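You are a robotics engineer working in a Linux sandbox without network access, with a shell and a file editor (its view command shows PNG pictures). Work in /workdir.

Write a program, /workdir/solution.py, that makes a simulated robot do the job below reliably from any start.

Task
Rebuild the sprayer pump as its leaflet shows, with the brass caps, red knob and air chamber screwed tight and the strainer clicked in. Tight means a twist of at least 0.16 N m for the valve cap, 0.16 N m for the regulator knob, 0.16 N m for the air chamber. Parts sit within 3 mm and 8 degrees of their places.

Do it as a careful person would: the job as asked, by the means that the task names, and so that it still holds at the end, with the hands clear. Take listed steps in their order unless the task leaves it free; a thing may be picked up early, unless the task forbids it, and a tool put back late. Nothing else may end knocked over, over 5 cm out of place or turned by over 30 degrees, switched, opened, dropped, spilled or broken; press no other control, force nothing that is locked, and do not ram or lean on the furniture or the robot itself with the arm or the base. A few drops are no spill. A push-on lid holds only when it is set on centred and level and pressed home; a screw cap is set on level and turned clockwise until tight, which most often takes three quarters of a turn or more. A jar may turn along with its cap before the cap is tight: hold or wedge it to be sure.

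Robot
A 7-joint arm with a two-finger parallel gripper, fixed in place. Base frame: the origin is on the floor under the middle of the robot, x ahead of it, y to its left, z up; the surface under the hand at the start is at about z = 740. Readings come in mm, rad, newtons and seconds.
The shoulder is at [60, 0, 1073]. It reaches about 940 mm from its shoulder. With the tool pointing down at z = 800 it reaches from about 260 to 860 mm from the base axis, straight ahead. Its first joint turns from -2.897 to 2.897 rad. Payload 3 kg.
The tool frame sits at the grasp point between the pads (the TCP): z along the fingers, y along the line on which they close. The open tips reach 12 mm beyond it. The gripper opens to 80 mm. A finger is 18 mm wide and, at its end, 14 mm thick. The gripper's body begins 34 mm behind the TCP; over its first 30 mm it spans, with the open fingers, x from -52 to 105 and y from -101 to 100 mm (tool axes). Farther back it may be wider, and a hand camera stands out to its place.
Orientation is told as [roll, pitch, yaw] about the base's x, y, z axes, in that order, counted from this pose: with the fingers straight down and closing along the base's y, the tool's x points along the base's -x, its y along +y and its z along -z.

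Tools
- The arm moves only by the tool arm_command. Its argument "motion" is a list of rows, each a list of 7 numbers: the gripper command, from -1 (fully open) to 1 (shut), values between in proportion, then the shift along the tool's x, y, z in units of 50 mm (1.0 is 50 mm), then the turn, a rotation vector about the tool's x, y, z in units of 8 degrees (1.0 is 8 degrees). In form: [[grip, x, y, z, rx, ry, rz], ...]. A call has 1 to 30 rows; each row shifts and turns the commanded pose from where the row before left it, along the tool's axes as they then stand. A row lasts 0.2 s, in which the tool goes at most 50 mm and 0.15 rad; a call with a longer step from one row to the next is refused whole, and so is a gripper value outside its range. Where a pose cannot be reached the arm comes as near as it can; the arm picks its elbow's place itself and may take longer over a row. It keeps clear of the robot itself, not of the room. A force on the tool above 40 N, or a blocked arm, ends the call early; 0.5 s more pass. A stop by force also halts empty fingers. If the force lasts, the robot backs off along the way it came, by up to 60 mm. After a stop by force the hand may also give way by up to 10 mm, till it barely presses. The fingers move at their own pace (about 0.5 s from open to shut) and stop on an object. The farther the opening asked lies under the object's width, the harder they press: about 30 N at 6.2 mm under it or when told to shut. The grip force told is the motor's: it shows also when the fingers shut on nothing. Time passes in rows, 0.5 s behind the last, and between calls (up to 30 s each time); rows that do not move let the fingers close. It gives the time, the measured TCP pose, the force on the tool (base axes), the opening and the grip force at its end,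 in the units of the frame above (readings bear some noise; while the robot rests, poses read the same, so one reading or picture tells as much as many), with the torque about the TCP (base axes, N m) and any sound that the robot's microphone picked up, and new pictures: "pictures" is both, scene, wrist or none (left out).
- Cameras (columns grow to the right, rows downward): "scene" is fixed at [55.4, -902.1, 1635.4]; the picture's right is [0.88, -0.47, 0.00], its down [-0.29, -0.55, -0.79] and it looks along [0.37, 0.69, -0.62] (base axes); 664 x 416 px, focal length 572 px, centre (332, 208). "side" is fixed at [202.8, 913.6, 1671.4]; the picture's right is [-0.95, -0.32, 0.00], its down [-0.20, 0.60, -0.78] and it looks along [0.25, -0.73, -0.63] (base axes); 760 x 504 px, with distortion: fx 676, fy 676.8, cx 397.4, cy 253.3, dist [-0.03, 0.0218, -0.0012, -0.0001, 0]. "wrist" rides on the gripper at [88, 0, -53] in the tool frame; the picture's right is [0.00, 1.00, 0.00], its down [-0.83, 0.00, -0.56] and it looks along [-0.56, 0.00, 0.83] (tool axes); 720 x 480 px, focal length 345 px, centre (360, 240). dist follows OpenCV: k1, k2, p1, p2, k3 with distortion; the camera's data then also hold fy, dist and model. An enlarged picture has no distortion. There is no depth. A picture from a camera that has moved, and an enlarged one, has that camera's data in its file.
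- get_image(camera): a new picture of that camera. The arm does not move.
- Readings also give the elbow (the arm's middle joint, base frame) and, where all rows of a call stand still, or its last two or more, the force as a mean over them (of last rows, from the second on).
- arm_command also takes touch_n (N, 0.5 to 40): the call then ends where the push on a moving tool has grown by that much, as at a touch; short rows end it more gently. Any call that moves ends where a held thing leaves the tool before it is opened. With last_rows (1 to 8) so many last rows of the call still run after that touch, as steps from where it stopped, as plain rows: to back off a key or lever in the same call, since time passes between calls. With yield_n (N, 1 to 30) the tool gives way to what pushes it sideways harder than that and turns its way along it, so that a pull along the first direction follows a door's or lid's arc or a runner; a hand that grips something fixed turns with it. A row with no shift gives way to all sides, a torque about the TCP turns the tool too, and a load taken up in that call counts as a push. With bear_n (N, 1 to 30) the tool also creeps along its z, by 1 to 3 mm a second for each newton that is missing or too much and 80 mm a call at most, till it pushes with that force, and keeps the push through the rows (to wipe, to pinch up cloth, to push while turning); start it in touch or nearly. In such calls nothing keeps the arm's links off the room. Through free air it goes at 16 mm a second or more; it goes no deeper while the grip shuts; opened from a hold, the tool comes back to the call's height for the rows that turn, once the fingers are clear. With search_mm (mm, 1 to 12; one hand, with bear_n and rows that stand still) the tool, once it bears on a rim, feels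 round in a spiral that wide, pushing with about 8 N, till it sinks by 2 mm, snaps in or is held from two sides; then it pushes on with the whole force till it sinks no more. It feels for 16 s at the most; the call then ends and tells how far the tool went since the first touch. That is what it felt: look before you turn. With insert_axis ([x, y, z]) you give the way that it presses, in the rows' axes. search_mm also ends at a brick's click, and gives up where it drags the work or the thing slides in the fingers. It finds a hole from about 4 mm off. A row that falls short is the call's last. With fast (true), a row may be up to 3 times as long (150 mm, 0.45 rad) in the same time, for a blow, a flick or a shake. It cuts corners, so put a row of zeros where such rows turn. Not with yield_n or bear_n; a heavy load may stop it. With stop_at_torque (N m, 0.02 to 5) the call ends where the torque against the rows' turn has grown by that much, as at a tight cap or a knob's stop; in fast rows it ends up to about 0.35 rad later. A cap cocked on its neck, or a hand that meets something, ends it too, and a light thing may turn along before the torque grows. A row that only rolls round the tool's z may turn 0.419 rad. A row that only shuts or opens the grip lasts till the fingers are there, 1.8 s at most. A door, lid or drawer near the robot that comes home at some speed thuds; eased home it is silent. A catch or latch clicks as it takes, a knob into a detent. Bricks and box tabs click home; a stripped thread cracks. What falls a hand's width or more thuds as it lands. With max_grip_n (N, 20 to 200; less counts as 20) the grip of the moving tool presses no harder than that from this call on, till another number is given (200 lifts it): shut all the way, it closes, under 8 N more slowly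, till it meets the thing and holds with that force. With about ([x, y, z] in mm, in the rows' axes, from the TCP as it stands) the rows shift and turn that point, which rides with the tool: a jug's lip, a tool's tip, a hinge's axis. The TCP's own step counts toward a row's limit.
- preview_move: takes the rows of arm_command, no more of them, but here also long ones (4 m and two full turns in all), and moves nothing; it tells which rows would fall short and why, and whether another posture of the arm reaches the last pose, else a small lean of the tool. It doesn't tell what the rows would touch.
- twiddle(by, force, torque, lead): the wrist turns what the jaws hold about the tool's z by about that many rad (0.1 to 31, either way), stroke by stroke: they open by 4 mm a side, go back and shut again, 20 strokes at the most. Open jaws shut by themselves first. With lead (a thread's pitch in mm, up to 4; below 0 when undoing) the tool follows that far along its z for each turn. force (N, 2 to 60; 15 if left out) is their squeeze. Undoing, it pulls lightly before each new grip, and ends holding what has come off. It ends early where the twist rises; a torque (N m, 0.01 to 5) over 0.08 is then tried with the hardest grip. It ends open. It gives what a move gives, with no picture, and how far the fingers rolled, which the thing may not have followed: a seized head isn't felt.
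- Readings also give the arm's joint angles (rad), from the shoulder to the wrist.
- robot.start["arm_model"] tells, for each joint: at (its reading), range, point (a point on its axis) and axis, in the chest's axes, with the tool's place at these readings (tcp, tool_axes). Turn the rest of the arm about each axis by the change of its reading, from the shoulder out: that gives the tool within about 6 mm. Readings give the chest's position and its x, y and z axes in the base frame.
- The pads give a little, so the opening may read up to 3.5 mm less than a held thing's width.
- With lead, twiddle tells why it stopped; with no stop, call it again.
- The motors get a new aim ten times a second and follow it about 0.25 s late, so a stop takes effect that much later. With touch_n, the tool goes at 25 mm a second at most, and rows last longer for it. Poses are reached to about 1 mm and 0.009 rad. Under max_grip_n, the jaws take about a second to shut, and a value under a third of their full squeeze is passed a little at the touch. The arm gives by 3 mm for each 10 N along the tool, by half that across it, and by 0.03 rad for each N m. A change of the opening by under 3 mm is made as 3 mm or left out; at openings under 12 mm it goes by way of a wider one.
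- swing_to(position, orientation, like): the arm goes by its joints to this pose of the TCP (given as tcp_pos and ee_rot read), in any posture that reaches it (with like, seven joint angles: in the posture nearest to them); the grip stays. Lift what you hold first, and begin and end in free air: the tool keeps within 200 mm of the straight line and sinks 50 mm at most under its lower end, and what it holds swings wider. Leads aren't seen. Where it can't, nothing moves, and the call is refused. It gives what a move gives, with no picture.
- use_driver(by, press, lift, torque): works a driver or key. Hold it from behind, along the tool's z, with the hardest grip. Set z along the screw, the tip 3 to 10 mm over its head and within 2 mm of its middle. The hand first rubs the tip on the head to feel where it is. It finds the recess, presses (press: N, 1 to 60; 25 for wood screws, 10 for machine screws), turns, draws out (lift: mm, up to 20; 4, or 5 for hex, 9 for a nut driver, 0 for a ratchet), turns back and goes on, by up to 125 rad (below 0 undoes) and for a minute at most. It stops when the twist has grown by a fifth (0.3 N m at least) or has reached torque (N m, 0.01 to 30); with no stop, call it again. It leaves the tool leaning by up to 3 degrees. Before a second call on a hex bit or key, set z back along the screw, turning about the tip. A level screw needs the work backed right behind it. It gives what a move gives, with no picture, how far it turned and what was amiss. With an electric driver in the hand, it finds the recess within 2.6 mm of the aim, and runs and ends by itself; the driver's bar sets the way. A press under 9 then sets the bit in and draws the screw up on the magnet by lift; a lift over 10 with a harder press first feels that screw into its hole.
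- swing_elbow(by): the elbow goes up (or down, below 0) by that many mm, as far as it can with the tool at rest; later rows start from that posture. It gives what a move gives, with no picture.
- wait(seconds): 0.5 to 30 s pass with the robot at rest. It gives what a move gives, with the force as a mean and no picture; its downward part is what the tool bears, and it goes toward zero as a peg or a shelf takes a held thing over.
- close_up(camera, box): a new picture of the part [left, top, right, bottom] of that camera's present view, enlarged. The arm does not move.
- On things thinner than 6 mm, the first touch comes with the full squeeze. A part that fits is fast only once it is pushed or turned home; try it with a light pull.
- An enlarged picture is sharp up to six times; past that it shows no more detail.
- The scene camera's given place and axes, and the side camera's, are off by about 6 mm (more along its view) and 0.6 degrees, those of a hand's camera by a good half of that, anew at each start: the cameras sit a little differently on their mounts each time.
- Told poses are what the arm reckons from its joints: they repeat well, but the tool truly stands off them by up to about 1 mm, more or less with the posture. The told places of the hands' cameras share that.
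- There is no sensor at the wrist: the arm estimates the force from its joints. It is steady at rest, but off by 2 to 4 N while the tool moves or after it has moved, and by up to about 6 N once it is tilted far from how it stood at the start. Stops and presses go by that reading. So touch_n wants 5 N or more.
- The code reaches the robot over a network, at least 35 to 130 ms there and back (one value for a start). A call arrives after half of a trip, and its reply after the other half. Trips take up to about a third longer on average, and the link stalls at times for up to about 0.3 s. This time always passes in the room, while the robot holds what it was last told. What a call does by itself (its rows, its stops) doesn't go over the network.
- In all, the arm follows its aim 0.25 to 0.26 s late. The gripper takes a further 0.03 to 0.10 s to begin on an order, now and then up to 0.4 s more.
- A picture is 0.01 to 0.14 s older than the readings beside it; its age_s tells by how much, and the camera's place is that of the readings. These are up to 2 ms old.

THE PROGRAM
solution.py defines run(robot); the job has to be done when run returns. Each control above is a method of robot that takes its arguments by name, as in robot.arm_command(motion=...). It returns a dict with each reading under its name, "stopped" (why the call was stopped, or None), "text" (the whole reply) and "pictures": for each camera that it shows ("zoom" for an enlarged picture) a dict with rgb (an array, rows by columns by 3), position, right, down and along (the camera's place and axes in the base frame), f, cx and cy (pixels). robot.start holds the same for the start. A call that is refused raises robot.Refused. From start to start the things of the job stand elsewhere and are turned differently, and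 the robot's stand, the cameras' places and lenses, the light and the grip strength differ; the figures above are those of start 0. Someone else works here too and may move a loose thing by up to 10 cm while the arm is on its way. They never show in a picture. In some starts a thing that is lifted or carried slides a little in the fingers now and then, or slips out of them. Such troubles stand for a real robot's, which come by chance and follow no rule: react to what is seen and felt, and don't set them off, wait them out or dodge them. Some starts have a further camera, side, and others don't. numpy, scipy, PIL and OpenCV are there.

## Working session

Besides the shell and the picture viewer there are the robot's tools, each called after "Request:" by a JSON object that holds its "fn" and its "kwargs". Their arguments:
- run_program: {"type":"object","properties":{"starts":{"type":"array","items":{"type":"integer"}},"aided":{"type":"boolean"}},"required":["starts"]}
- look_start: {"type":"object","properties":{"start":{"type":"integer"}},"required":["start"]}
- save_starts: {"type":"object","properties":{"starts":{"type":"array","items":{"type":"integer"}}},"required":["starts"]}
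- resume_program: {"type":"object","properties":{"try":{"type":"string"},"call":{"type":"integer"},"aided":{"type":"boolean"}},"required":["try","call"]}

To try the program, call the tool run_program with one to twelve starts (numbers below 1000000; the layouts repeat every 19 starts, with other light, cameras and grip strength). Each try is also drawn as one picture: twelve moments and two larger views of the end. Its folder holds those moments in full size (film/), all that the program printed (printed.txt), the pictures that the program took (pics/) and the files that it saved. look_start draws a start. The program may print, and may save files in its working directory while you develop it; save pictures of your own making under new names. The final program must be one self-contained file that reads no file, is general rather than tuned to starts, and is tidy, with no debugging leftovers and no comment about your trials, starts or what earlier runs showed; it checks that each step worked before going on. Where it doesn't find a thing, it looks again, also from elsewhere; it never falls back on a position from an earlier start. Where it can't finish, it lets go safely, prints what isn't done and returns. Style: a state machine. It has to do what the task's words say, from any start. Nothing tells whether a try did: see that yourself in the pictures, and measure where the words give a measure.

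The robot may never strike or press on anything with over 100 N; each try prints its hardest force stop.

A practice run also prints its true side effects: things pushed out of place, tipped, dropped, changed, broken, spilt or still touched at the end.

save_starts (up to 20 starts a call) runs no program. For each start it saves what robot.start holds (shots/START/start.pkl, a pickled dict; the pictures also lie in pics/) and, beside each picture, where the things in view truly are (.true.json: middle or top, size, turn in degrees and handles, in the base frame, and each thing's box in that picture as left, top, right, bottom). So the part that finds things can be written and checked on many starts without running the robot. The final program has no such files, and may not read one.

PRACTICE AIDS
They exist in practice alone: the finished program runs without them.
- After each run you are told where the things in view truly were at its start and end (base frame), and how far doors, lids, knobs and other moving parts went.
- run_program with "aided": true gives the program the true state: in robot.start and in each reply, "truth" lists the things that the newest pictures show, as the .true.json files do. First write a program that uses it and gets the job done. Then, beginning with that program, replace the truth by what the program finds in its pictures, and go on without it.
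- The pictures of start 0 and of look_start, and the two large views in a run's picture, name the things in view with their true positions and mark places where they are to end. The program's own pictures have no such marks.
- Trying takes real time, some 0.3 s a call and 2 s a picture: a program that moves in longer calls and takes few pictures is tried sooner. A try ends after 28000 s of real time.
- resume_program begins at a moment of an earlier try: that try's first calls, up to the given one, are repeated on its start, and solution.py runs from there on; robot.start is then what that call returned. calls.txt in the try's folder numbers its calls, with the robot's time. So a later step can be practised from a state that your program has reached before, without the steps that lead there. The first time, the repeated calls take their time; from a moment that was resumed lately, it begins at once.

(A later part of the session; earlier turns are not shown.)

Request:
{"fn": "run_program", "kwargs": {"starts": [151,152,153,154,155,156,157,158,159,160,161,162]}}

```text
start 151: the program ran to its end; ended at 1685 s after 888 calls; force stops 0; side effects: none; picture: runs/087_start151/film.png
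truly, at the start (base frame, mm): valve seat middle [538.0, -155.0, 744.0], turned -10.0 degrees; valve ball middle [603.0, 174.0, 748.0], turned -47.0 degrees; valve seat middle [774.0, 57.0, 744.0], turned 98.0 degrees; valve ball middle [773.0, 271.0, 748.0], turned 166.0 degrees; valve seat middle [750.0, 252.0, 744.0], turned 72.0 degrees; valve ball middle [578.0, 3.0, 748.0], turned -123.0 degrees; valve seat middle [438.0, 209.0, 744.0], turned -95.0 degrees; valve ball middle [735.0, 209.0, 748.0], turned 33.0 degrees; valve cage middle [814.0, 242.0, 751.0], turned 22.0 degrees; valve cage middle [567.0, 109.0, 751.0], turned -47.0 degrees; valve cage middle [859.0, 246.0, 751.0], turned -4.0 degrees; regulator plunger middle [600.0, 287.0, 754.0], turned -162.0 degrees; regulator spring middle [591.0, 226.0, 751.0], turned -8.0 degrees; sealing ring middle [680.0, -285.0, 757.0], turned -90.0 degrees; valve cap middle [509.0, -63.0, 751.0], turned -169.0 degrees; valve cap middle [585.0, -485.0, 751.0], turned -165.0 degrees
truly, at the end (base frame, mm): valve seat middle [698.0, -38.0, 766.0], turned -7.0 degrees; valve ball middle [698.0, -38.0, 776.0], turned 6.0 degrees; valve seat middle [630.0, -110.0, 766.0], turned 89.0 degrees; valve ball middle [630.0, -110.0, 776.0], turned 167.0 degrees; valve seat middle [630.0, -174.0, 766.0], turned 55.0 degrees; valve ball middle [630.0, -174.0, 776.0], turned -157.0 degrees; valve seat middle [630.0, -46.0, 766.0], turned -97.0 degrees; valve ball middle [630.0, -46.0, 776.0], turned 30.0 degrees; valve cage middle [630.0, -110.0, 782.0], turned -17.0 degrees; valve cage middle [630.0, -46.0, 782.0], turned -54.0 degrees; valve cage middle [630.0, -174.0, 782.0], turned -18.0 degrees; regulator plunger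 middle [698.0, -39.0, 798.0], turned -164.0 degrees; regulator spring middle [698.0, -39.0, 805.0], turned -14.0 degrees; sealing ring middle [698.0, -109.0, 777.0], turned -87.0 degrees; valve cap middle [630.0, -110.0, 786.0], turned 170.0 degrees; valve cap middle [630.0, -174.0, 786.0], turned -157.0 degrees

start 152: the program ran to its end; ended at 1757 s after 926 calls; force stops 0; side effects: none; picture: runs/087_start152/film.png
truly, at the start (base frame, mm): valve seat middle [767.0, -124.0, 744.0], turned 46.0 degrees; valve ball middle [550.0, 207.0, 748.0], turned 165.0 degrees; valve seat middle [826.0, 133.0, 744.0], turned 154.0 degrees; valve ball middle [587.0, 209.0, 748.0], turned -107.0 degrees; valve seat middle [747.0, -66.0, 744.0], turned 153.0 degrees; valve ball middle [572.0, 274.0, 748.0], turned -109.0 degrees; valve seat middle [775.0, 20.0, 744.0], turned -170.0 degrees; valve ball middle [541.0, 237.0, 748.0], turned -92.0 degrees; valve cage middle [421.0, 132.0, 751.0], turned 94.0 degrees; valve cage middle [700.0, 39.0, 751.0], turned 45.0 degrees; valve cage middle [410.0, -7.0, 751.0], turned -4.0 degrees; regulator plunger middle [779.0, 259.0, 754.0], turned -142.0 degrees; regulator spring middle [777.0, 125.0, 751.0], turned 44.0 degrees; sealing ring middle [680.0, -285.0, 757.0], turned -90.0 degrees; valve cap middle [491.0, -37.0, 751.0], turned -106.0 degrees; valve cap middle [774.0, -217.0, 751.0], turned -17.0 degrees
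truly, at the end (base frame, mm): valve seat middle [630.0, -46.0, 766.0], turned 42.0 degrees; valve ball middle [698.0, -38.0, 776.0], turned 157.0 degrees; valve seat middle [698.0, -38.0, 766.0], turned 131.0 degrees; valve ball middle [630.0, -46.0, 776.0], turned 105.0 degrees; valve seat middle [630.0, -174.0, 766.0], turned 144.0 degrees; valve seat middle [630.0, -110.0, 766.0], turned -172.0 degrees; valve cage middle [631.0, -110.0, 782.0], turned 93.0 degrees; valve cage middle [630.0, -46.0, 782.0], turned 37.0 degrees; valve cage middle [630.0, -174.0, 782.0], turned -9.0 degrees; regulator plunger middle [698.0, -37.0, 798.0], turned -143.0 degrees; regulator spring middle [699.0, -37.0, 805.0], turned 50.0 degrees; sealing ring middle [698.0, -111.0, 777.0], turned -88.0 degrees; valve cap middle [630.0, -110.0, 786.0], turned -79.0 degrees; valve cap middle [630.0, -46.0, 786.0], turned -15.0 degrees; valve cap middle [630.0, -174.0, 786.0], turned -58.0 degrees; regulator knob middle [698.0, -38.0, 802.0], turned 148.0 degrees
the valve cap seems to have been moved
the valve cap is not where it was
the air chamber seems to have been moved

start 153: the program ran to its end; ended at 1785 s after 929 calls; force stops 0; side effects: none; picture: runs/087_start153/film.png
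truly, at the start (base frame, mm): valve seat middle [771.0, -71.0, 744.0], turned -114.0 degrees; valve ball middle [563.0, -47.0, 748.0], turned -172.0 degrees; valve seat middle [419.0, 44.0, 744.0], turned 174.0 degrees; valve ball middle [589.0, 7.0, 748.0], turned -68.0 degrees; valve seat middle [530.0, 81.0, 744.0], turned -44.0 degrees; valve ball middle [751.0, 95.0, 748.0], turned -59.0 degrees; valve seat middle [542.0, 6.0, 744.0], turned -37.0 degrees; valve ball middle [790.0, 38.0, 748.0], turned -165.0 degrees; valve cage middle [855.0, 155.0, 751.0], turned -94.0 degrees; valve cage middle [474.0, 114.0, 751.0], turned 44.0 degrees; valve cage middle [680.0, 287.0, 751.0], turned 35.0 degrees; regulator plunger middle [572.0, 182.0, 754.0], turned -167.0 degrees; regulator spring middle [505.0, 237.0, 751.0], turned 53.0 degrees; sealing ring middle [680.0, -285.0, 757.0], turned -90.0 degrees; valve cap middle [509.0, -466.0, 751.0], turned 65.0 degrees; valve cap middle [543.0, -124.0, 751.0], turned -45.0 degrees
truly, at the end (base frame, mm): valve seat middle [697.0, -38.0, 766.0], turned -116.0 degrees; valve ball middle [630.0, -46.0, 776.0], turned -177.0 degrees; valve seat middle [630.0, -46.0, 766.0], turned 171.0 degrees; valve ball middle [630.0, -110.0, 776.0], turned -55.0 degrees; valve seat middle [630.0, -110.0, 766.0], turned -45.0 degrees; valve ball middle [630.0, -174.0, 776.0], turned -54.0 degrees; valve seat middle [630.0, -174.0, 766.0], turned -46.0 degrees; valve ball middle [697.0, -38.0, 776.0], turned 76.0 degrees; valve cage middle [630.0, -174.0, 782.0], turned -113.0 degrees; valve cage middle [630.0, -46.0, 782.0], turned 43.0 degrees; valve cage middle [630.0, -110.0, 782.0], turned 30.0 degrees; regulator plunger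 middle [699.0, -38.0, 798.0], turned -173.0 degrees; regulator spring middle [700.0, -38.0, 805.0], turned 54.0 degrees; sealing ring middle [698.0, -110.0, 777.0], turned -87.0 degrees; valve cap middle [630.0, -174.0, 786.0], turned 73.0 degrees; valve cap middle [630.0, -46.0, 786.0], turned -45.0 degrees
insert: the part has slipped out of the fingers

start 154: the program ran to its end; ended at 1714 s after 887 calls; force stops 0; side effects: none; picture: runs/087_start154/film.png
truly, at the start (base frame, mm): valve seat middle [721.0, 135.0, 744.0], turned 44.0 degrees; valve ball middle [674.0, 290.0, 748.0], turned -156.0 degrees; valve seat middle [446.0, 274.0, 744.0], turned 29.0 degrees; valve ball middle [596.0, 79.0, 748.0], turned -103.0 degrees; valve seat middle [784.0, -186.0, 744.0], turned 1.0 degrees; valve ball middle [789.0, 138.0, 748.0], turned -64.0 degrees; valve seat middle [781.0, 14.0, 744.0], turned -69.0 degrees; valve ball middle [510.0, -112.0, 748.0], turned -174.0 degrees; valve cage middle [794.0, 84.0, 751.0], turned -11.0 degrees; valve cage middle [523.0, 37.0, 751.0], turned -146.0 degrees; valve cage middle [749.0, 218.0, 751.0], turned -66.0 degrees; regulator plunger middle [469.0, -38.0, 754.0], turned -124.0 degrees; regulator spring middle [729.0, 342.0, 751.0], turned -114.0 degrees; sealing ring middle [680.0, -235.0, 757.0], turned -90.0 degrees; valve cap middle [539.0, -29.0, 751.0], turned -73.0 degrees; valve cap middle [578.0, -241.0, 751.0], turned 147.0 degrees
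truly, at the end (base frame, mm): valve seat middle [630.0, 5.0, 766.0], turned 34.0 degrees; valve ball middle [630.0, -60.0, 776.0], turned -173.0 degrees; valve seat middle [630.0, -60.0, 766.0], turned 29.0 degrees; valve ball middle [698.0, 12.0, 776.0], turned -95.0 degrees; valve seat middle [630.0, -124.0, 766.0], turned -7.0 degrees; valve ball middle [630.0, 5.0, 776.0], turned -60.0 degrees; valve seat middle [698.0, 12.0, 766.0], turned -69.0 degrees; valve ball middle [630.0, -124.0, 776.0], turned -178.0 degrees; valve cage middle [630.0, 4.0, 782.0], turned -17.0 degrees; valve cage middle [630.0, -124.0, 782.0], turned -152.0 degrees; valve cage middle [630.0, -60.0, 782.0], turned -70.0 degrees; regulator plunger middle [698.0, 13.0, 798.0], turned -121.0 degrees; regulator spring middle [698.0, 14.0, 805.0], turned -120.0 degrees; sealing ring middle [698.0, -60.0, 777.0], turned -86.0 degrees; valve cap middle [630.0, 4.0, 786.0], turned -69.0 degrees; valve cap middle [630.0, -60.0, 786.0], turned 136.0 degrees
the air chamber seems to have been moved
the air chamber is not where it was

start 155: the program ran to its end; ended at 1818 s after 949 calls; force stops 0; side effects: none; picture: runs/087_start155/film.png
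truly, at the start (base frame, mm): valve seat middle [773.0, 160.0, 744.0], turned 31.0 degrees; valve ball middle [815.0, 173.0, 748.0], turned -99.0 degrees; valve seat middle [504.0, 234.0, 744.0], turned 92.0 degrees; valve ball middle [581.0, 80.0, 748.0], turned 84.0 degrees; valve seat middle [729.0, 104.0, 744.0], turned -14.0 degrees; valve ball middle [753.0, 208.0, 748.0], turned -89.0 degrees; valve seat middle [745.0, 2.0, 744.0], turned 7.0 degrees; valve ball middle [595.0, 196.0, 748.0], turned 127.0 degrees; valve cage middle [852.0, 282.0, 751.0], turned 21.0 degrees; valve cage middle [421.0, 200.0, 751.0], turned -167.0 degrees; valve cage middle [528.0, 39.0, 751.0], turned 25.0 degrees; regulator plunger middle [460.0, -66.0, 754.0], turned -89.0 degrees; regulator spring middle [617.0, 310.0, 751.0], turned -137.0 degrees; sealing ring middle [680.0, -235.0, 757.0], turned -90.0 degrees; valve cap middle [786.0, -121.0, 751.0], turned 120.0 degrees; valve cap middle [857.0, -309.0, 751.0], turned -4.0 degrees
truly, at the end (base frame, mm): valve seat middle [630.0, -60.0, 766.0], turned 17.0 degrees; valve ball middle [698.0, 12.0, 776.0], turned -60.0 degrees; valve seat middle [630.0, -124.0, 766.0], turned 86.0 degrees; valve ball middle [630.0, -124.0, 776.0], turned 44.0 degrees; valve seat middle [630.0, 4.0, 766.0], turned -23.0 degrees; valve ball middle [630.0, -60.0, 776.0], turned -43.0 degrees; valve seat middle [698.0, 12.0, 766.0], turned 4.0 degrees; valve ball middle [630.0, 4.0, 776.0], turned 128.0 degrees; valve cage middle [630.0, -124.0, 782.0], turned 20.0 degrees; valve cage middle [630.0, -60.0, 782.0], turned -172.0 degrees; valve cage middle [630.0, 4.0, 782.0], turned 20.0 degrees; regulator plunger middle [698.0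, 13.0, 798.0], turned -89.0 degrees; regulator spring middle [699.0, 13.0, 805.0], turned -146.0 degrees; sealing ring middle [697.0, -59.0, 777.0], turned -84.0 degrees; valve cap middle [630.0, 4.0, 786.0], turned 120.0 degrees; valve cap middle [630.0, -124.0, 786.0], turned 17.0 degrees
the valve ball seems to have been moved

start 156: the program ran to its end; ended at 1791 s after 929 calls; force stops 1, the hardest at 40 N; side effects: none; picture: runs/087_start156/film.png
truly, at the start (base frame, mm): valve seat middle [595.0, -37.0, 744.0], turned -49.0 degrees; valve ball middle [819.0, -16.0, 748.0], turned 63.0 degrees; valve seat middle [552.0, -248.0, 744.0], turned -45.0 degrees; valve ball middle [628.0, -91.0, 748.0], turned -73.0 degrees; valve seat middle [632.0, 124.0, 744.0], turned 114.0 degrees; valve ball middle [734.0, -271.0, 754.0], turned -8.0 degrees; valve seat middle [779.0, 38.0, 744.0], turned -40.0 degrees; valve ball middle [635.0, 68.0, 748.0], turned 60.0 degrees; valve cage middle [813.0, -59.0, 751.0], turned 107.0 degrees; valve cage middle [833.0, -115.0, 751.0], turned 138.0 degrees; valve cage middle [484.0, -165.0, 751.0], turned 58.0 degrees; regulator plunger middle [835.0, 71.0, 754.0], turned -50.0 degrees; regulator spring middle [769.0, 106.0, 751.0], turned 62.0 degrees; sealing ring middle [732.0, -333.0, 757.0], turned -87.0 degrees; valve cap middle [808.0, -337.0, 751.0], turned -64.0 degrees; valve cap middle [651.0, -360.0, 751.0], turned -5.0 degrees
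truly, at the end (base frame, mm): valve seat middle [680.0, -224.0, 766.0], turned -97.0 degrees; valve ball middle [680.0, -224.0, 776.0], turned 109.0 degrees; valve seat middle [680.0, -160.0, 766.0], turned -40.0 degrees; valve ball middle [680.0, -160.0, 776.0], turned -38.0 degrees; valve seat middle [749.0, -88.0, 766.0], turned 122.0 degrees; valve ball middle [749.0, -88.0, 776.0], turned 16.0 degrees; valve seat middle [680.0, -96.0, 766.0], turned -43.0 degrees; valve ball middle [680.0, -96.0, 776.0], turned 57.0 degrees; valve cage middle [680.0, -96.0, 782.0], turned 103.0 degrees; valve cage middle [680.0, -160.0, 782.0], turned 131.0 degrees; valve cage middle [680.0, -224.0, 782.0], turned 59.0 degrees; regulator plunger middle [747.0, -88.0, 798.0], turned -60.0 degrees; regulator spring middle [746.0, -89.0, 805.0], turned 54.0 degrees; sealing ring middle [748.0, -160.0, 777.0], turned -86.0 degrees; valve cap middle [680.0, -224.0, 786.0], turned -69.0 degrees; valve cap middle [680.0, -160.0, 786.0], turned -8.0 degrees
insert: the strainer does not go in
the strainer is not where it was

start 157: the program ran to its end; ended at 1760 s after 913 calls; force stops 0; side effects: none; picture: runs/087_start157/film.png
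truly, at the start (base frame, mm): valve seat middle [780.0, -282.0, 744.0], turned -59.0 degrees; valve ball middle [763.0, 67.0, 748.0], turned 72.0 degrees; valve seat middle [723.0, 21.0, 744.0], turned 82.0 degrees; valve ball middle [606.0, 179.0, 748.0], turned 167.0 degrees; valve seat middle [568.0, -332.0, 744.0], turned 83.0 degrees; valve ball middle [779.0, -102.0, 748.0], turned -4.0 degrees; valve seat middle [539.0, -108.0, 744.0], turned -130.0 degrees; valve ball middle [735.0, -360.0, 748.0], turned -168.0 degrees; valve cage middle [803.0, 179.0, 751.0], turned -177.0 degrees; valve cage middle [793.0, -230.0, 751.0], turned 64.0 degrees; valve cage middle [863.0, 76.0, 751.0], turned 132.0 degrees; regulator plunger middle [785.0, -161.0, 754.0], turned 134.0 degrees; regulator spring middle [931.0, 146.0, 751.0], turned 134.0 degrees; sealing ring middle [680.0, -385.0, 757.0], turned -90.0 degrees; valve cap middle [455.0, -397.0, 751.0], turned -150.0 degrees; valve cap middle [477.0, -230.0, 751.0], turned 87.0 degrees
truly, at the end (base frame, mm): valve seat middle [698.0, -138.0, 766.0], turned -64.0 degrees; valve ball middle [630.0, -274.0, 776.0], turned 73.0 degrees; valve seat middle [630.0, -146.0, 766.0], turned 73.0 degrees; valve ball middle [698.0, -138.0, 776.0], turned -131.0 degrees; valve seat middle [630.0, -274.0, 766.0], turned 81.0 degrees; valve ball middle [630.0, -210.0, 776.0], turned -3.0 degrees; valve seat middle [630.0, -210.0, 766.0], turned -141.0 degrees; valve ball middle [630.0, -146.0, 776.0], turned -157.0 degrees; valve cage middle [630.0, -146.0, 782.0], turned 176.0 degrees; valve cage middle [630.0, -210.0, 782.0], turned 61.0 degrees; valve cage middle [631.0, -274.0, 782.0], turned 120.0 degrees;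 regulator plunger middle [697.0, -139.0, 798.0], turned 142.0 degrees; regulator spring middle [697.0, -139.0, 805.0], turned 52.0 degrees; sealing ring middle [699.0, -210.0, 777.0], turned -90.0 degrees; valve cap middle [630.0, -210.0, 786.0], turned -145.0 degrees; valve cap middle [630.0, -274.0, 786.0], turned 80.0 degrees

start 158: the program ran to its end; ended at 1852 s after 943 calls; force stops 0; side effects: none; picture: runs/087_start158/film.png
truly, at the start (base frame, mm): valve seat middle [466.0, -15.0, 744.0], turned 67.0 degrees; valve ball middle [607.0, 329.0, 748.0], turned -178.0 degrees; valve seat middle [773.0, 280.0, 744.0], turned -51.0 degrees; valve ball middle [527.0, 303.0, 748.0], turned -34.0 degrees; valve seat middle [708.0, 152.0, 744.0], turned -54.0 degrees; valve ball middle [820.0, 38.0, 748.0], turned 91.0 degrees; valve seat middle [497.0, 208.0, 744.0], turned 74.0 degrees; valve ball middle [800.0, -12.0, 748.0], turned 14.0 degrees; valve cage middle [526.0, -27.0, 751.0], turned -85.0 degrees; valve cage middle [787.0, 194.0, 751.0], turned 73.0 degrees; valve cage middle [630.0, 383.0, 751.0], turned 147.0 degrees; regulator plunger middle [746.0, -87.0, 754.0], turned 171.0 degrees; regulator spring middle [772.0, 90.0, 751.0], turned 73.0 degrees; sealing ring middle [680.0, -185.0, 757.0], turned -90.0 degrees; valve cap middle [740.0, -248.0, 751.0], turned -161.0 degrees; valve cap middle [691.0, -342.0, 751.0], turned 166.0 degrees
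truly, at the end (base frame, mm): valve ball middle [630.0, -9.0, 776.0], turned -25.0 degrees; valve seat middle [630.0, -74.0, 766.0], turned 11.0 degrees; valve ball middle [630.0, 54.0, 776.0], turned -40.0 degrees; valve seat middle [630.0, -9.0, 766.0], turned -60.0 degrees; valve ball middle [698.0, 62.0, 776.0], turned 53.0 degrees; valve ball middle [630.0, -74.0, 776.0], turned -180.0 degrees; valve cage middle [630.0, -74.0, 782.0], turned -78.0 degrees; valve cage middle [630.0, 54.0, 782.0], turned 73.0 degrees; valve cage middle [630.0, -9.0, 782.0], turned 142.0 degrees; regulator plunger middle [699.0, 62.0, 798.0], turned 169.0 degrees; regulator spring middle [699.0, 63.0, 805.0], turned 82.0 degrees; sealing ring middle [698.0, -11.0, 777.0], turned -86.0 degrees; valve cap middle [630.0, -10.0, 786.0], turned -161.0 degrees; valve cap middle [630.0, 54.0, 786.0], turned 170.0 degrees; valve cap middle [630.0, -74.0, 786.0], turned 31.0 degrees; regulator knob middle [698.0, 62.0, 802.0], turned 72.0 degrees
the regulator plunger seems to have been moved
the regulator plunger is not where it was

start 159: the program ran to its end; ended at 1978 s after 1053 calls; force stops 0; side effects: none; picture: runs/087_start159/film.png
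truly, at the start (base frame, mm): valve seat middle [550.0, 258.0, 744.0], turned 143.0 degrees; valve ball middle [450.0, 373.0, 748.0], turned -177.0 degrees; valve seat middle [527.0, 318.0, 744.0], turned -115.0 degrees; valve ball middle [392.0, 791.0, 748.0], turned 3.0 degrees; valve seat middle [318.0, 543.0, 744.0], turned 101.0 degrees; valve ball middle [736.0, 445.0, 748.0], turned 49.0 degrees; valve seat middle [414.0, 706.0, 744.0], turned -43.0 degrees; valve ball middle [406.0, 754.0, 748.0], turned 26.0 degrees; valve cage middle [631.0, 529.0, 751.0], turned 25.0 degrees; valve cage middle [685.0, 484.0, 751.0], turned -69.0 degrees; valve cage middle [369.0, 405.0, 751.0], turned -179.0 degrees; regulator plunger middle [464.0, 438.0, 754.0], turned -118.0 degrees; regulator spring middle [472.0, 691.0, 751.0], turned 179.0 degrees; sealing ring middle [718.0, 315.0, 757.0], turned -45.0 degrees; valve cap middle [592.0, 152.0, 751.0], turned -139.0 degrees; valve cap middle [907.0, 220.0, 751.0], turned 135.0 degrees
truly, at the end (base frame, mm): valve seat middle [604.0, 358.0, 766.0], turned 136.0 degrees; valve ball middle [513.0, 448.0, 776.0], turned -159.0 degrees; valve seat middle [559.0, 403.0, 766.0], turned -109.0 degrees; valve ball middle [556.0, 502.0, 776.0], turned -11.0 degrees; valve seat middle [513.0, 448.0, 766.0], turned 103.0 degrees; valve ball middle [559.0, 403.0, 776.0], turned 64.0 degrees; valve seat middle [556.0, 502.0, 766.0], turned -88.0 degrees; valve ball middle [604.0, 358.0, 776.0], turned 25.0 degrees; valve cage middle [514.0, 449.0, 782.0], turned 26.0 degrees; valve cage middle [604.0, 358.0, 782.0], turned -72.0 degrees; valve cage middle [559.0, 403.0, 782.0], turned 177.0 degrees; regulator plunger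 middle [556.0, 502.0, 798.0], turned -115.0 degrees; regulator spring middle [556.0, 503.0, 805.0], turned -115.0 degrees; sealing ring middle [607.0, 450.0, 777.0], turned -41.0 degrees; valve cap middle [513.0, 448.0, 786.0], turned -141.0 degrees; valve cap middle [604.0, 358.0, 786.0], turned 134.0 degrees
put_down: the part has slipped out of the fingers

start 160: the program ran to its end; ended at 1775 s after 893 calls; force stops 0; side effects: none; picture: runs/087_start160/film.png
truly, at the start (base frame, mm): valve seat middle [575.0, 302.0, 744.0], turned 104.0 degrees; valve ball middle [511.0, -45.0, 748.0], turned 85.0 degrees; valve seat middle [696.0, 333.0, 744.0], turned -82.0 degrees; valve ball middle [539.0, 23.0, 748.0], turned 8.0 degrees; valve seat middle [543.0, 85.0, 744.0], turned 33.0 degrees; valve ball middle [712.0, 228.0, 748.0], turned 95.0 degrees; valve seat middle [505.0, 315.0, 744.0], turned -68.0 degrees; valve ball middle [538.0, 130.0, 748.0], turned 11.0 degrees; valve cage middle [590.0, 181.0, 751.0], turned -85.0 degrees; valve cage middle [401.0, 241.0, 751.0], turned 20.0 degrees; valve cage middle [738.0, 151.0, 751.0], turned 20.0 degrees; regulator plunger middle [504.0, 215.0, 754.0], turned -74.0 degrees; regulator spring middle [874.0, 210.0, 751.0], turned -172.0 degrees; sealing ring middle [680.0, -235.0, 757.0], turned -90.0 degrees; valve cap middle [776.0, 81.0, 751.0], turned 49.0 degrees; valve cap middle [606.0, -289.0, 751.0], turned -112.0 degrees
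truly, at the end (base frame, mm): valve seat middle [630.0, -60.0, 766.0], turned 98.0 degrees; valve ball middle [699.0, 12.0, 776.0], turned 152.0 degrees; valve seat middle [630.0, -124.0, 766.0], turned -87.0 degrees; valve ball middle [630.0, -124.0, 776.0], turned -25.0 degrees; valve seat middle [699.0, 12.0, 766.0], turned 28.0 degrees; valve ball middle [630.0, 4.0, 776.0], turned 96.0 degrees; valve seat middle [630.0, 4.0, 766.0], turned -78.0 degrees; valve ball middle [630.0, -60.0, 776.0], turned 37.0 degrees; valve cage middle [630.0, -60.0, 782.0], turned -90.0 degrees; valve cage middle [630.0, -124.0, 782.0], turned 13.0 degrees; valve cage middle [630.0, 5.0, 782.0], turned 18.0 degrees; regulator plunger middle [697.0, 12.0, 798.0], turned -76.0 degrees; regulator spring middle [696.0, 12.0, 805.0], turned 164.0 degrees; sealing ring middle [699.0, -61.0, 777.0], turned -86.0 degrees; valve cap middle [630.0, 4.0, 786.0], turned 44.0 degrees; valve cap middle [630.0, -124.0, 786.0], turned -106.0 degrees

start 161: the program ran to its end; ended at 1697 s after 889 calls; force stops 0; side effects: none; picture: runs/087_start161/film.png
truly, at the start (base frame, mm): valve seat middle [517.0, 47.0, 744.0], turned 36.0 degrees; valve ball middle [600.0, 219.0, 748.0], turned -32.0 degrees; valve seat middle [777.0, 178.0, 744.0], turned -72.0 degrees; valve ball middle [688.0, 200.0, 748.0], turned 124.0 degrees; valve seat middle [700.0, 185.0, 744.0], turned 165.0 degrees; valve ball middle [562.0, -101.0, 748.0], turned 1.0 degrees; valve seat middle [482.0, -120.0, 744.0], turned -73.0 degrees; valve ball middle [764.0, -12.0, 748.0], turned -3.0 degrees; valve cage middle [637.0, 281.0, 751.0], turned -172.0 degrees; valve cage middle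 [566.0, 50.0, 751.0], turned 14.0 degrees; valve cage middle [736.0, 113.0, 751.0], turned -85.0 degrees; regulator plunger middle [563.0, -34.0, 754.0], turned -175.0 degrees; regulator spring middle [711.0, 240.0, 751.0], turned -6.0 degrees; sealing ring middle [680.0, -285.0, 757.0], turned -90.0 degrees; valve cap middle [767.0, -191.0, 751.0], turned 101.0 degrees; valve cap middle [583.0, -276.0, 751.0], turned 117.0 degrees
truly, at the end (base frame, mm): valve seat middle [630.0, -174.0, 766.0], turned 33.0 degrees; valve ball middle [630.0, -174.0, 776.0], turned -30.0 degrees; valve seat middle [630.0, -110.0, 766.0], turned -88.0 degrees; valve ball middle [630.0, -46.0, 776.0], turned 108.0 degrees; valve seat middle [698.0, -38.0, 766.0], turned 149.0 degrees; valve ball middle [630.0, -110.0, 776.0], turned 42.0 degrees; valve seat middle [630.0, -46.0, 766.0], turned -79.0 degrees; valve ball middle [698.0, -37.0, 776.0], turned 19.0 degrees; valve cage middle [630.0, -46.0, 782.0], turned -168.0 degrees; valve cage middle [630.0, -110.0, 782.0], turned 8.0 degrees; valve cage middle [630.0, -174.0, 782.0], turned -81.0 degrees; regulator plunger middle [698.0, -39.0, 798.0], turned -177.0 degrees; regulator spring middle [698.0, -39.0, 805.0], turned -8.0 degrees; sealing ring middle [697.0, -111.0, 777.0], turned -86.0 degrees; valve cap middle [630.0, -110.0, 786.0], turned 87.0 degrees; valve cap middle [630.0, -46.0, 786.0], turned 119.0 degrees
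put_down: the part has slipped out of the fingers

start 162: the program ran to its end; ended at 1799 s after 927 calls; force stops 0; side effects: none; picture: runs/087_start162/film.png
truly, at the start (base frame, mm): valve seat middle [576.0, -104.0, 744.0], turned 134.0 degrees; valve ball middle [602.0, 264.0, 748.0], turned 155.0 degrees; valve seat middle [775.0, 399.0, 744.0], turned 8.0 degrees; valve ball middle [725.0, 399.0, 748.0], turned 130.0 degrees; valve seat middle [746.0, 29.0, 744.0], turned 107.0 degrees; valve ball middle [447.0, 100.0, 748.0], turned 162.0 degrees; valve seat middle [419.0, 221.0, 744.0], turned -169.0 degrees; valve ball middle [496.0, 229.0, 748.0], turned 174.0 degrees; valve cage middle [542.0, 361.0, 751.0], turned -151.0 degrees; valve cage middle [528.0, 167.0, 751.0], turned -71.0 degrees; valve cage middle [432.0, 296.0, 751.0], turned -74.0 degrees; regulator plunger middle [731.0, 315.0, 754.0], turned -87.0 degrees; regulator spring middle [489.0, 102.0, 751.0], turned 85.0 degrees; sealing ring middle [680.0, -135.0, 757.0], turned -90.0 degrees; valve cap middle [565.0, 54.0, 751.0], turned 172.0 degrees; valve cap middle [494.0, -70.0, 751.0], turned 98.0 degrees
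truly, at the end (base frame, mm): valve seat middle [630.0, 40.0, 766.0], turned 126.0 degrees; valve ball middle [630.0, 40.0, 776.0], turned 70.0 degrees; valve seat middle [698.0, 112.0, 766.0], turned -17.0 degrees; valve ball middle [630.0, 104.0, 776.0], turned 163.0 degrees; valve seat middle [630.0, -24.0, 766.0], turned 97.0 degrees; valve ball middle [698.0, 112.0, 776.0], turned 98.0 degrees; valve seat middle [630.0, 104.0, 766.0], turned -170.0 degrees; valve ball middle [630.0, -24.0, 776.0], turned -166.0 degrees; valve cage middle [630.0, -24.0, 782.0], turned -151.0 degrees; valve cage middle [630.0, 104.0, 782.0], turned -70.0 degrees; valve cage middle [630.0, 40.0, 782.0], turned -78.0 degrees; regulator plunger middle [698.0, 112.0, 798.0], turned -91.0 degrees; regulator spring middle [698.0, 111.0, 805.0], turned 81.0 degrees; sealing ring middle [698.0, 41.0, 777.0], turned -85.0 degrees; valve cap middle [630.0, 104.0, 786.0], turned 177.0 degrees; valve cap middle [630.0, -24.0, 786.0], turned 75.0 degrees
```

```bash
cd /workdir && cmp solution.py dev/solution_087.py && echo same; cat dev/endpics.py dev/sheet.py; cat runs/087_start*/printed.txt | sort | uniq -c; python dev/endpics.py 087
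```

```text
same
import sys,glob,cv2,numpy as np
ims=[]
for d in sorted(glob.glob(f'runs/{sys.argv[1]}_start*')):
    im=cv2.imread(d+'/film.png')[600:1000,660:1260].copy()
    im=cv2.resize(im,(480,320),interpolation=cv2.INTER_AREA)
    cv2.putText(im,d.split('start')[1],(5,25),0,0.9,(255,255,255),2); ims.append(im)
while len(ims)%4: ims.append(np.zeros_like(ims[0]))
cv2.imwrite('dev/m.png',np.vstack([np.hstack(ims[i:i+4]) for i in range(0,len(ims),4)]))
import sys,glob,cv2,numpy as np
d,a,b=sys.argv[1],int(sys.argv[2]),int(sys.argv[3]); W=int(sys.argv[4]) if len(sys.argv)>4 else 180
F=sorted(glob.glob(f'runs/{d}/pics/*.png'),key=lambda f:int(f.split('/')[-1].split('_')[0]))[a:b]
ims=[]
for f in F:
    im=cv2.imread(f); s=min(W/im.shape[1],W*0.8/im.shape[0]); im=cv2.resize(im,None,fx=s,fy=s,interpolation=cv2.INTER_AREA)
    c=np.zeros((int(W*0.8)+1,W+1,3),np.uint8); c[:im.shape[0],:im.shape[1]]=im
    cv2.putText(c,f.split('/')[-1][:5],(2,12),0,0.45,(0,255,255),1); ims.append(c)
n=1620//W
while len(ims)%n: ims.append(np.zeros_like(ims[0]))
cv2.imwrite('dev/m.png',np.vstack([np.hstack(ims[i:i+n]) for i in range(0,len(ims),n)]))
      1 insert: the part has slipped out of the fingers
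      1 insert: the strainer does not go in
      2 put_down: the part has slipped out of the fingers
      1 the air chamber is not where it was
      2 the air chamber seems to have been moved
      1 the regulator plunger is not where it was
      1 the regulator plunger seems to have been moved
      1 the strainer is not where it was
      1 the valve ball seems to have been moved
      1 the valve cap is not where it was
      1 the valve cap seems to have been moved
```

View /workdir/dev/m.png

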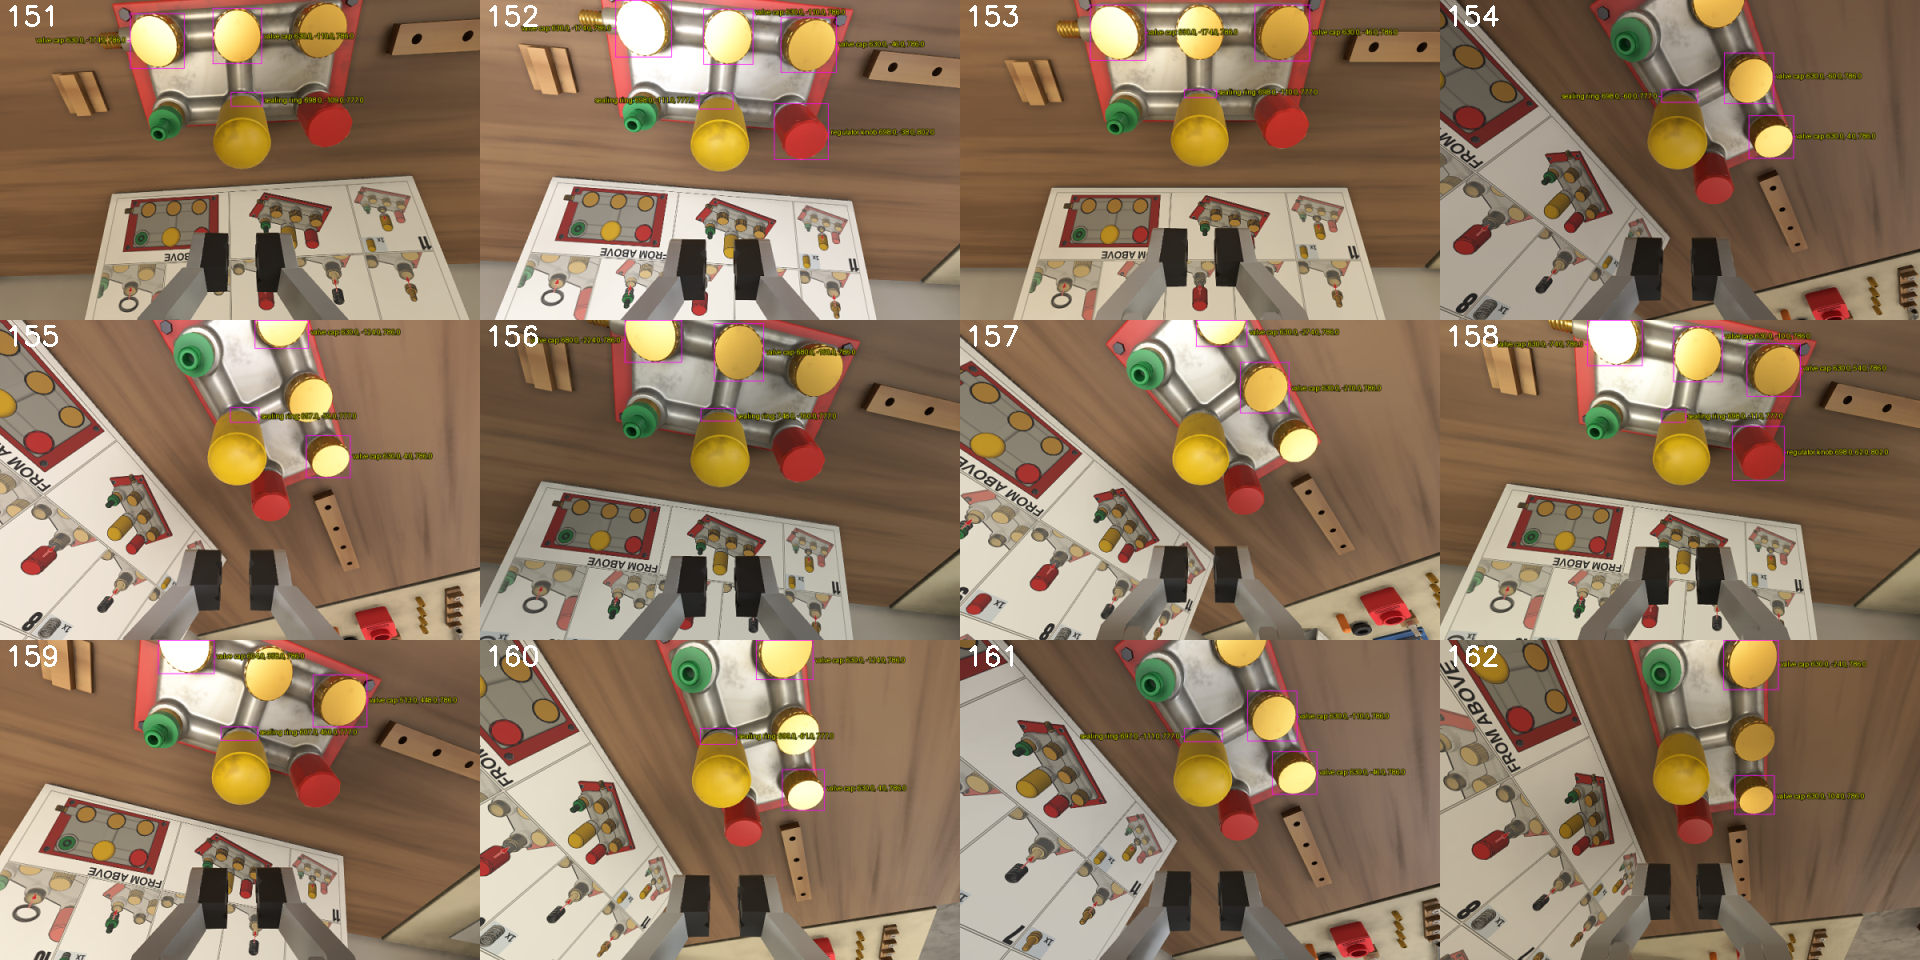

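```bash
cd /workdir && python dev/sheet.py 087_start152 17 62 && cp dev/m.png dev/m152.png && python dev/sheet.py 087_start158 17 62 && cp dev/m.png dev/m158.png
```

```text
(no output)
```

View /workdir/dev/m152.png

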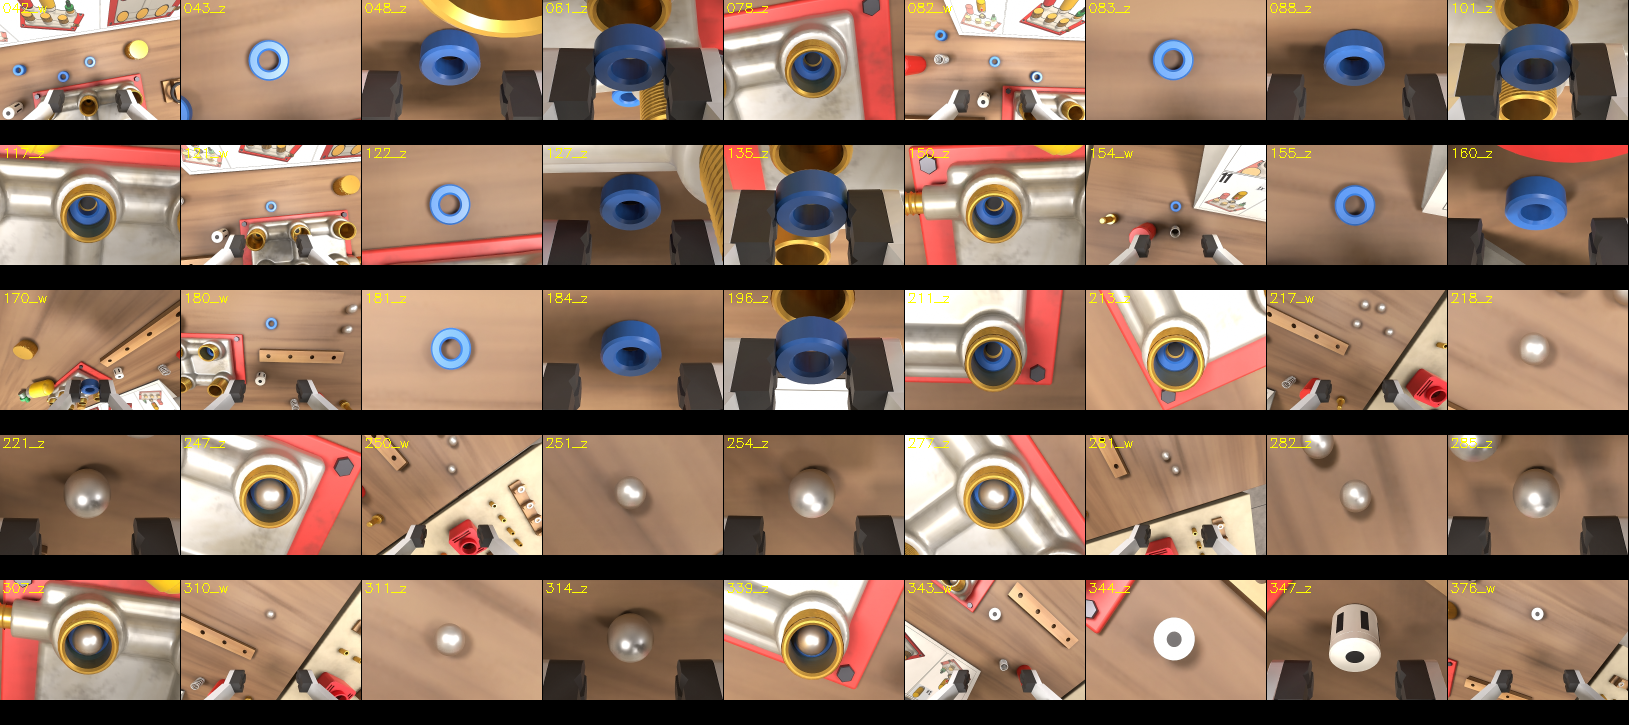

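View /workdir/dev/m158.png

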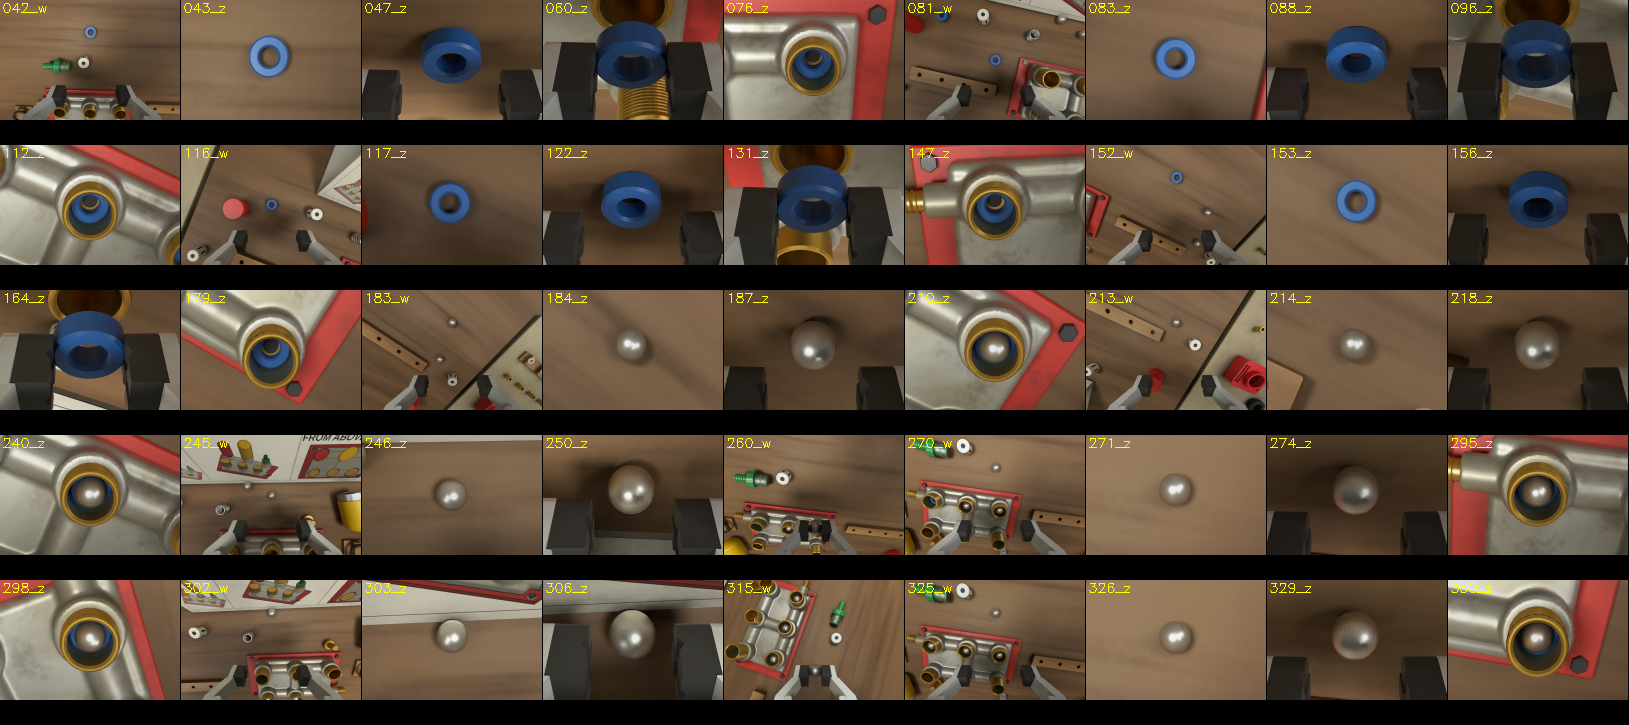

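```bash
cd /workdir && for s in 153 156 159 161; do echo == $s; grep -n -i "left the\|leaves\|left \|limit\|thud" runs/087_start$s/calls.txt | cut -c1-200 | head -4; done; sed -n 1,3p runs/087_start156/calls.txt | cut -c1-200; ls runs/087_start156/pics/*.png | wc -l; n=$(ls runs/087_start156/pics/*.png | wc -l); python dev/sheet.py 087_start156 $((n-36)) $n
```

```text
== 153
== 156
== 159
== 161
1 0.8 s arm_command
2 1.6 s swing_to
3 9.6 s arm_command
114
```

View /workdir/dev/m.png

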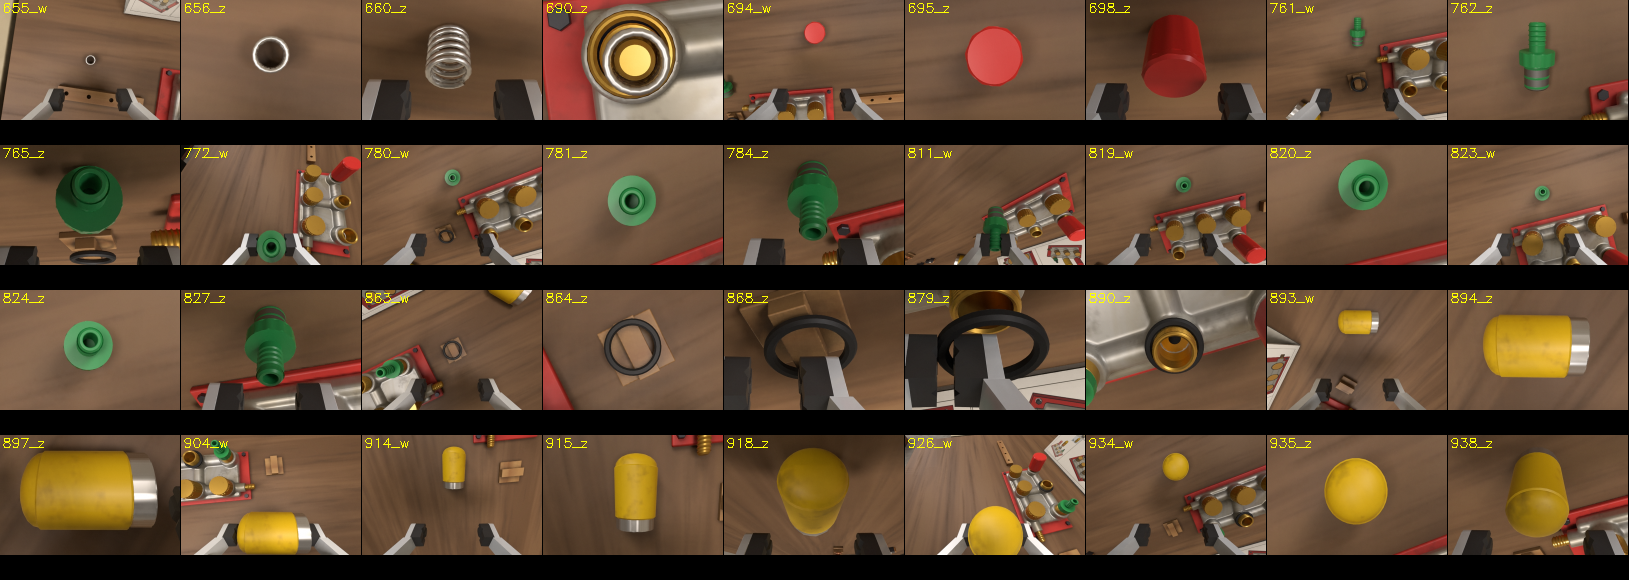

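```bash
cd /workdir && cmp solution.py dev/solution_087.py && echo "tested build in place"; grep -n -i -E "truth|pickle|debug|start [0-9]|trial|earlier run|imwrite|\.note\(|[^._a-z]open\(" solution.py
```

```text
tested build in place
316:    def open(self, width):
```

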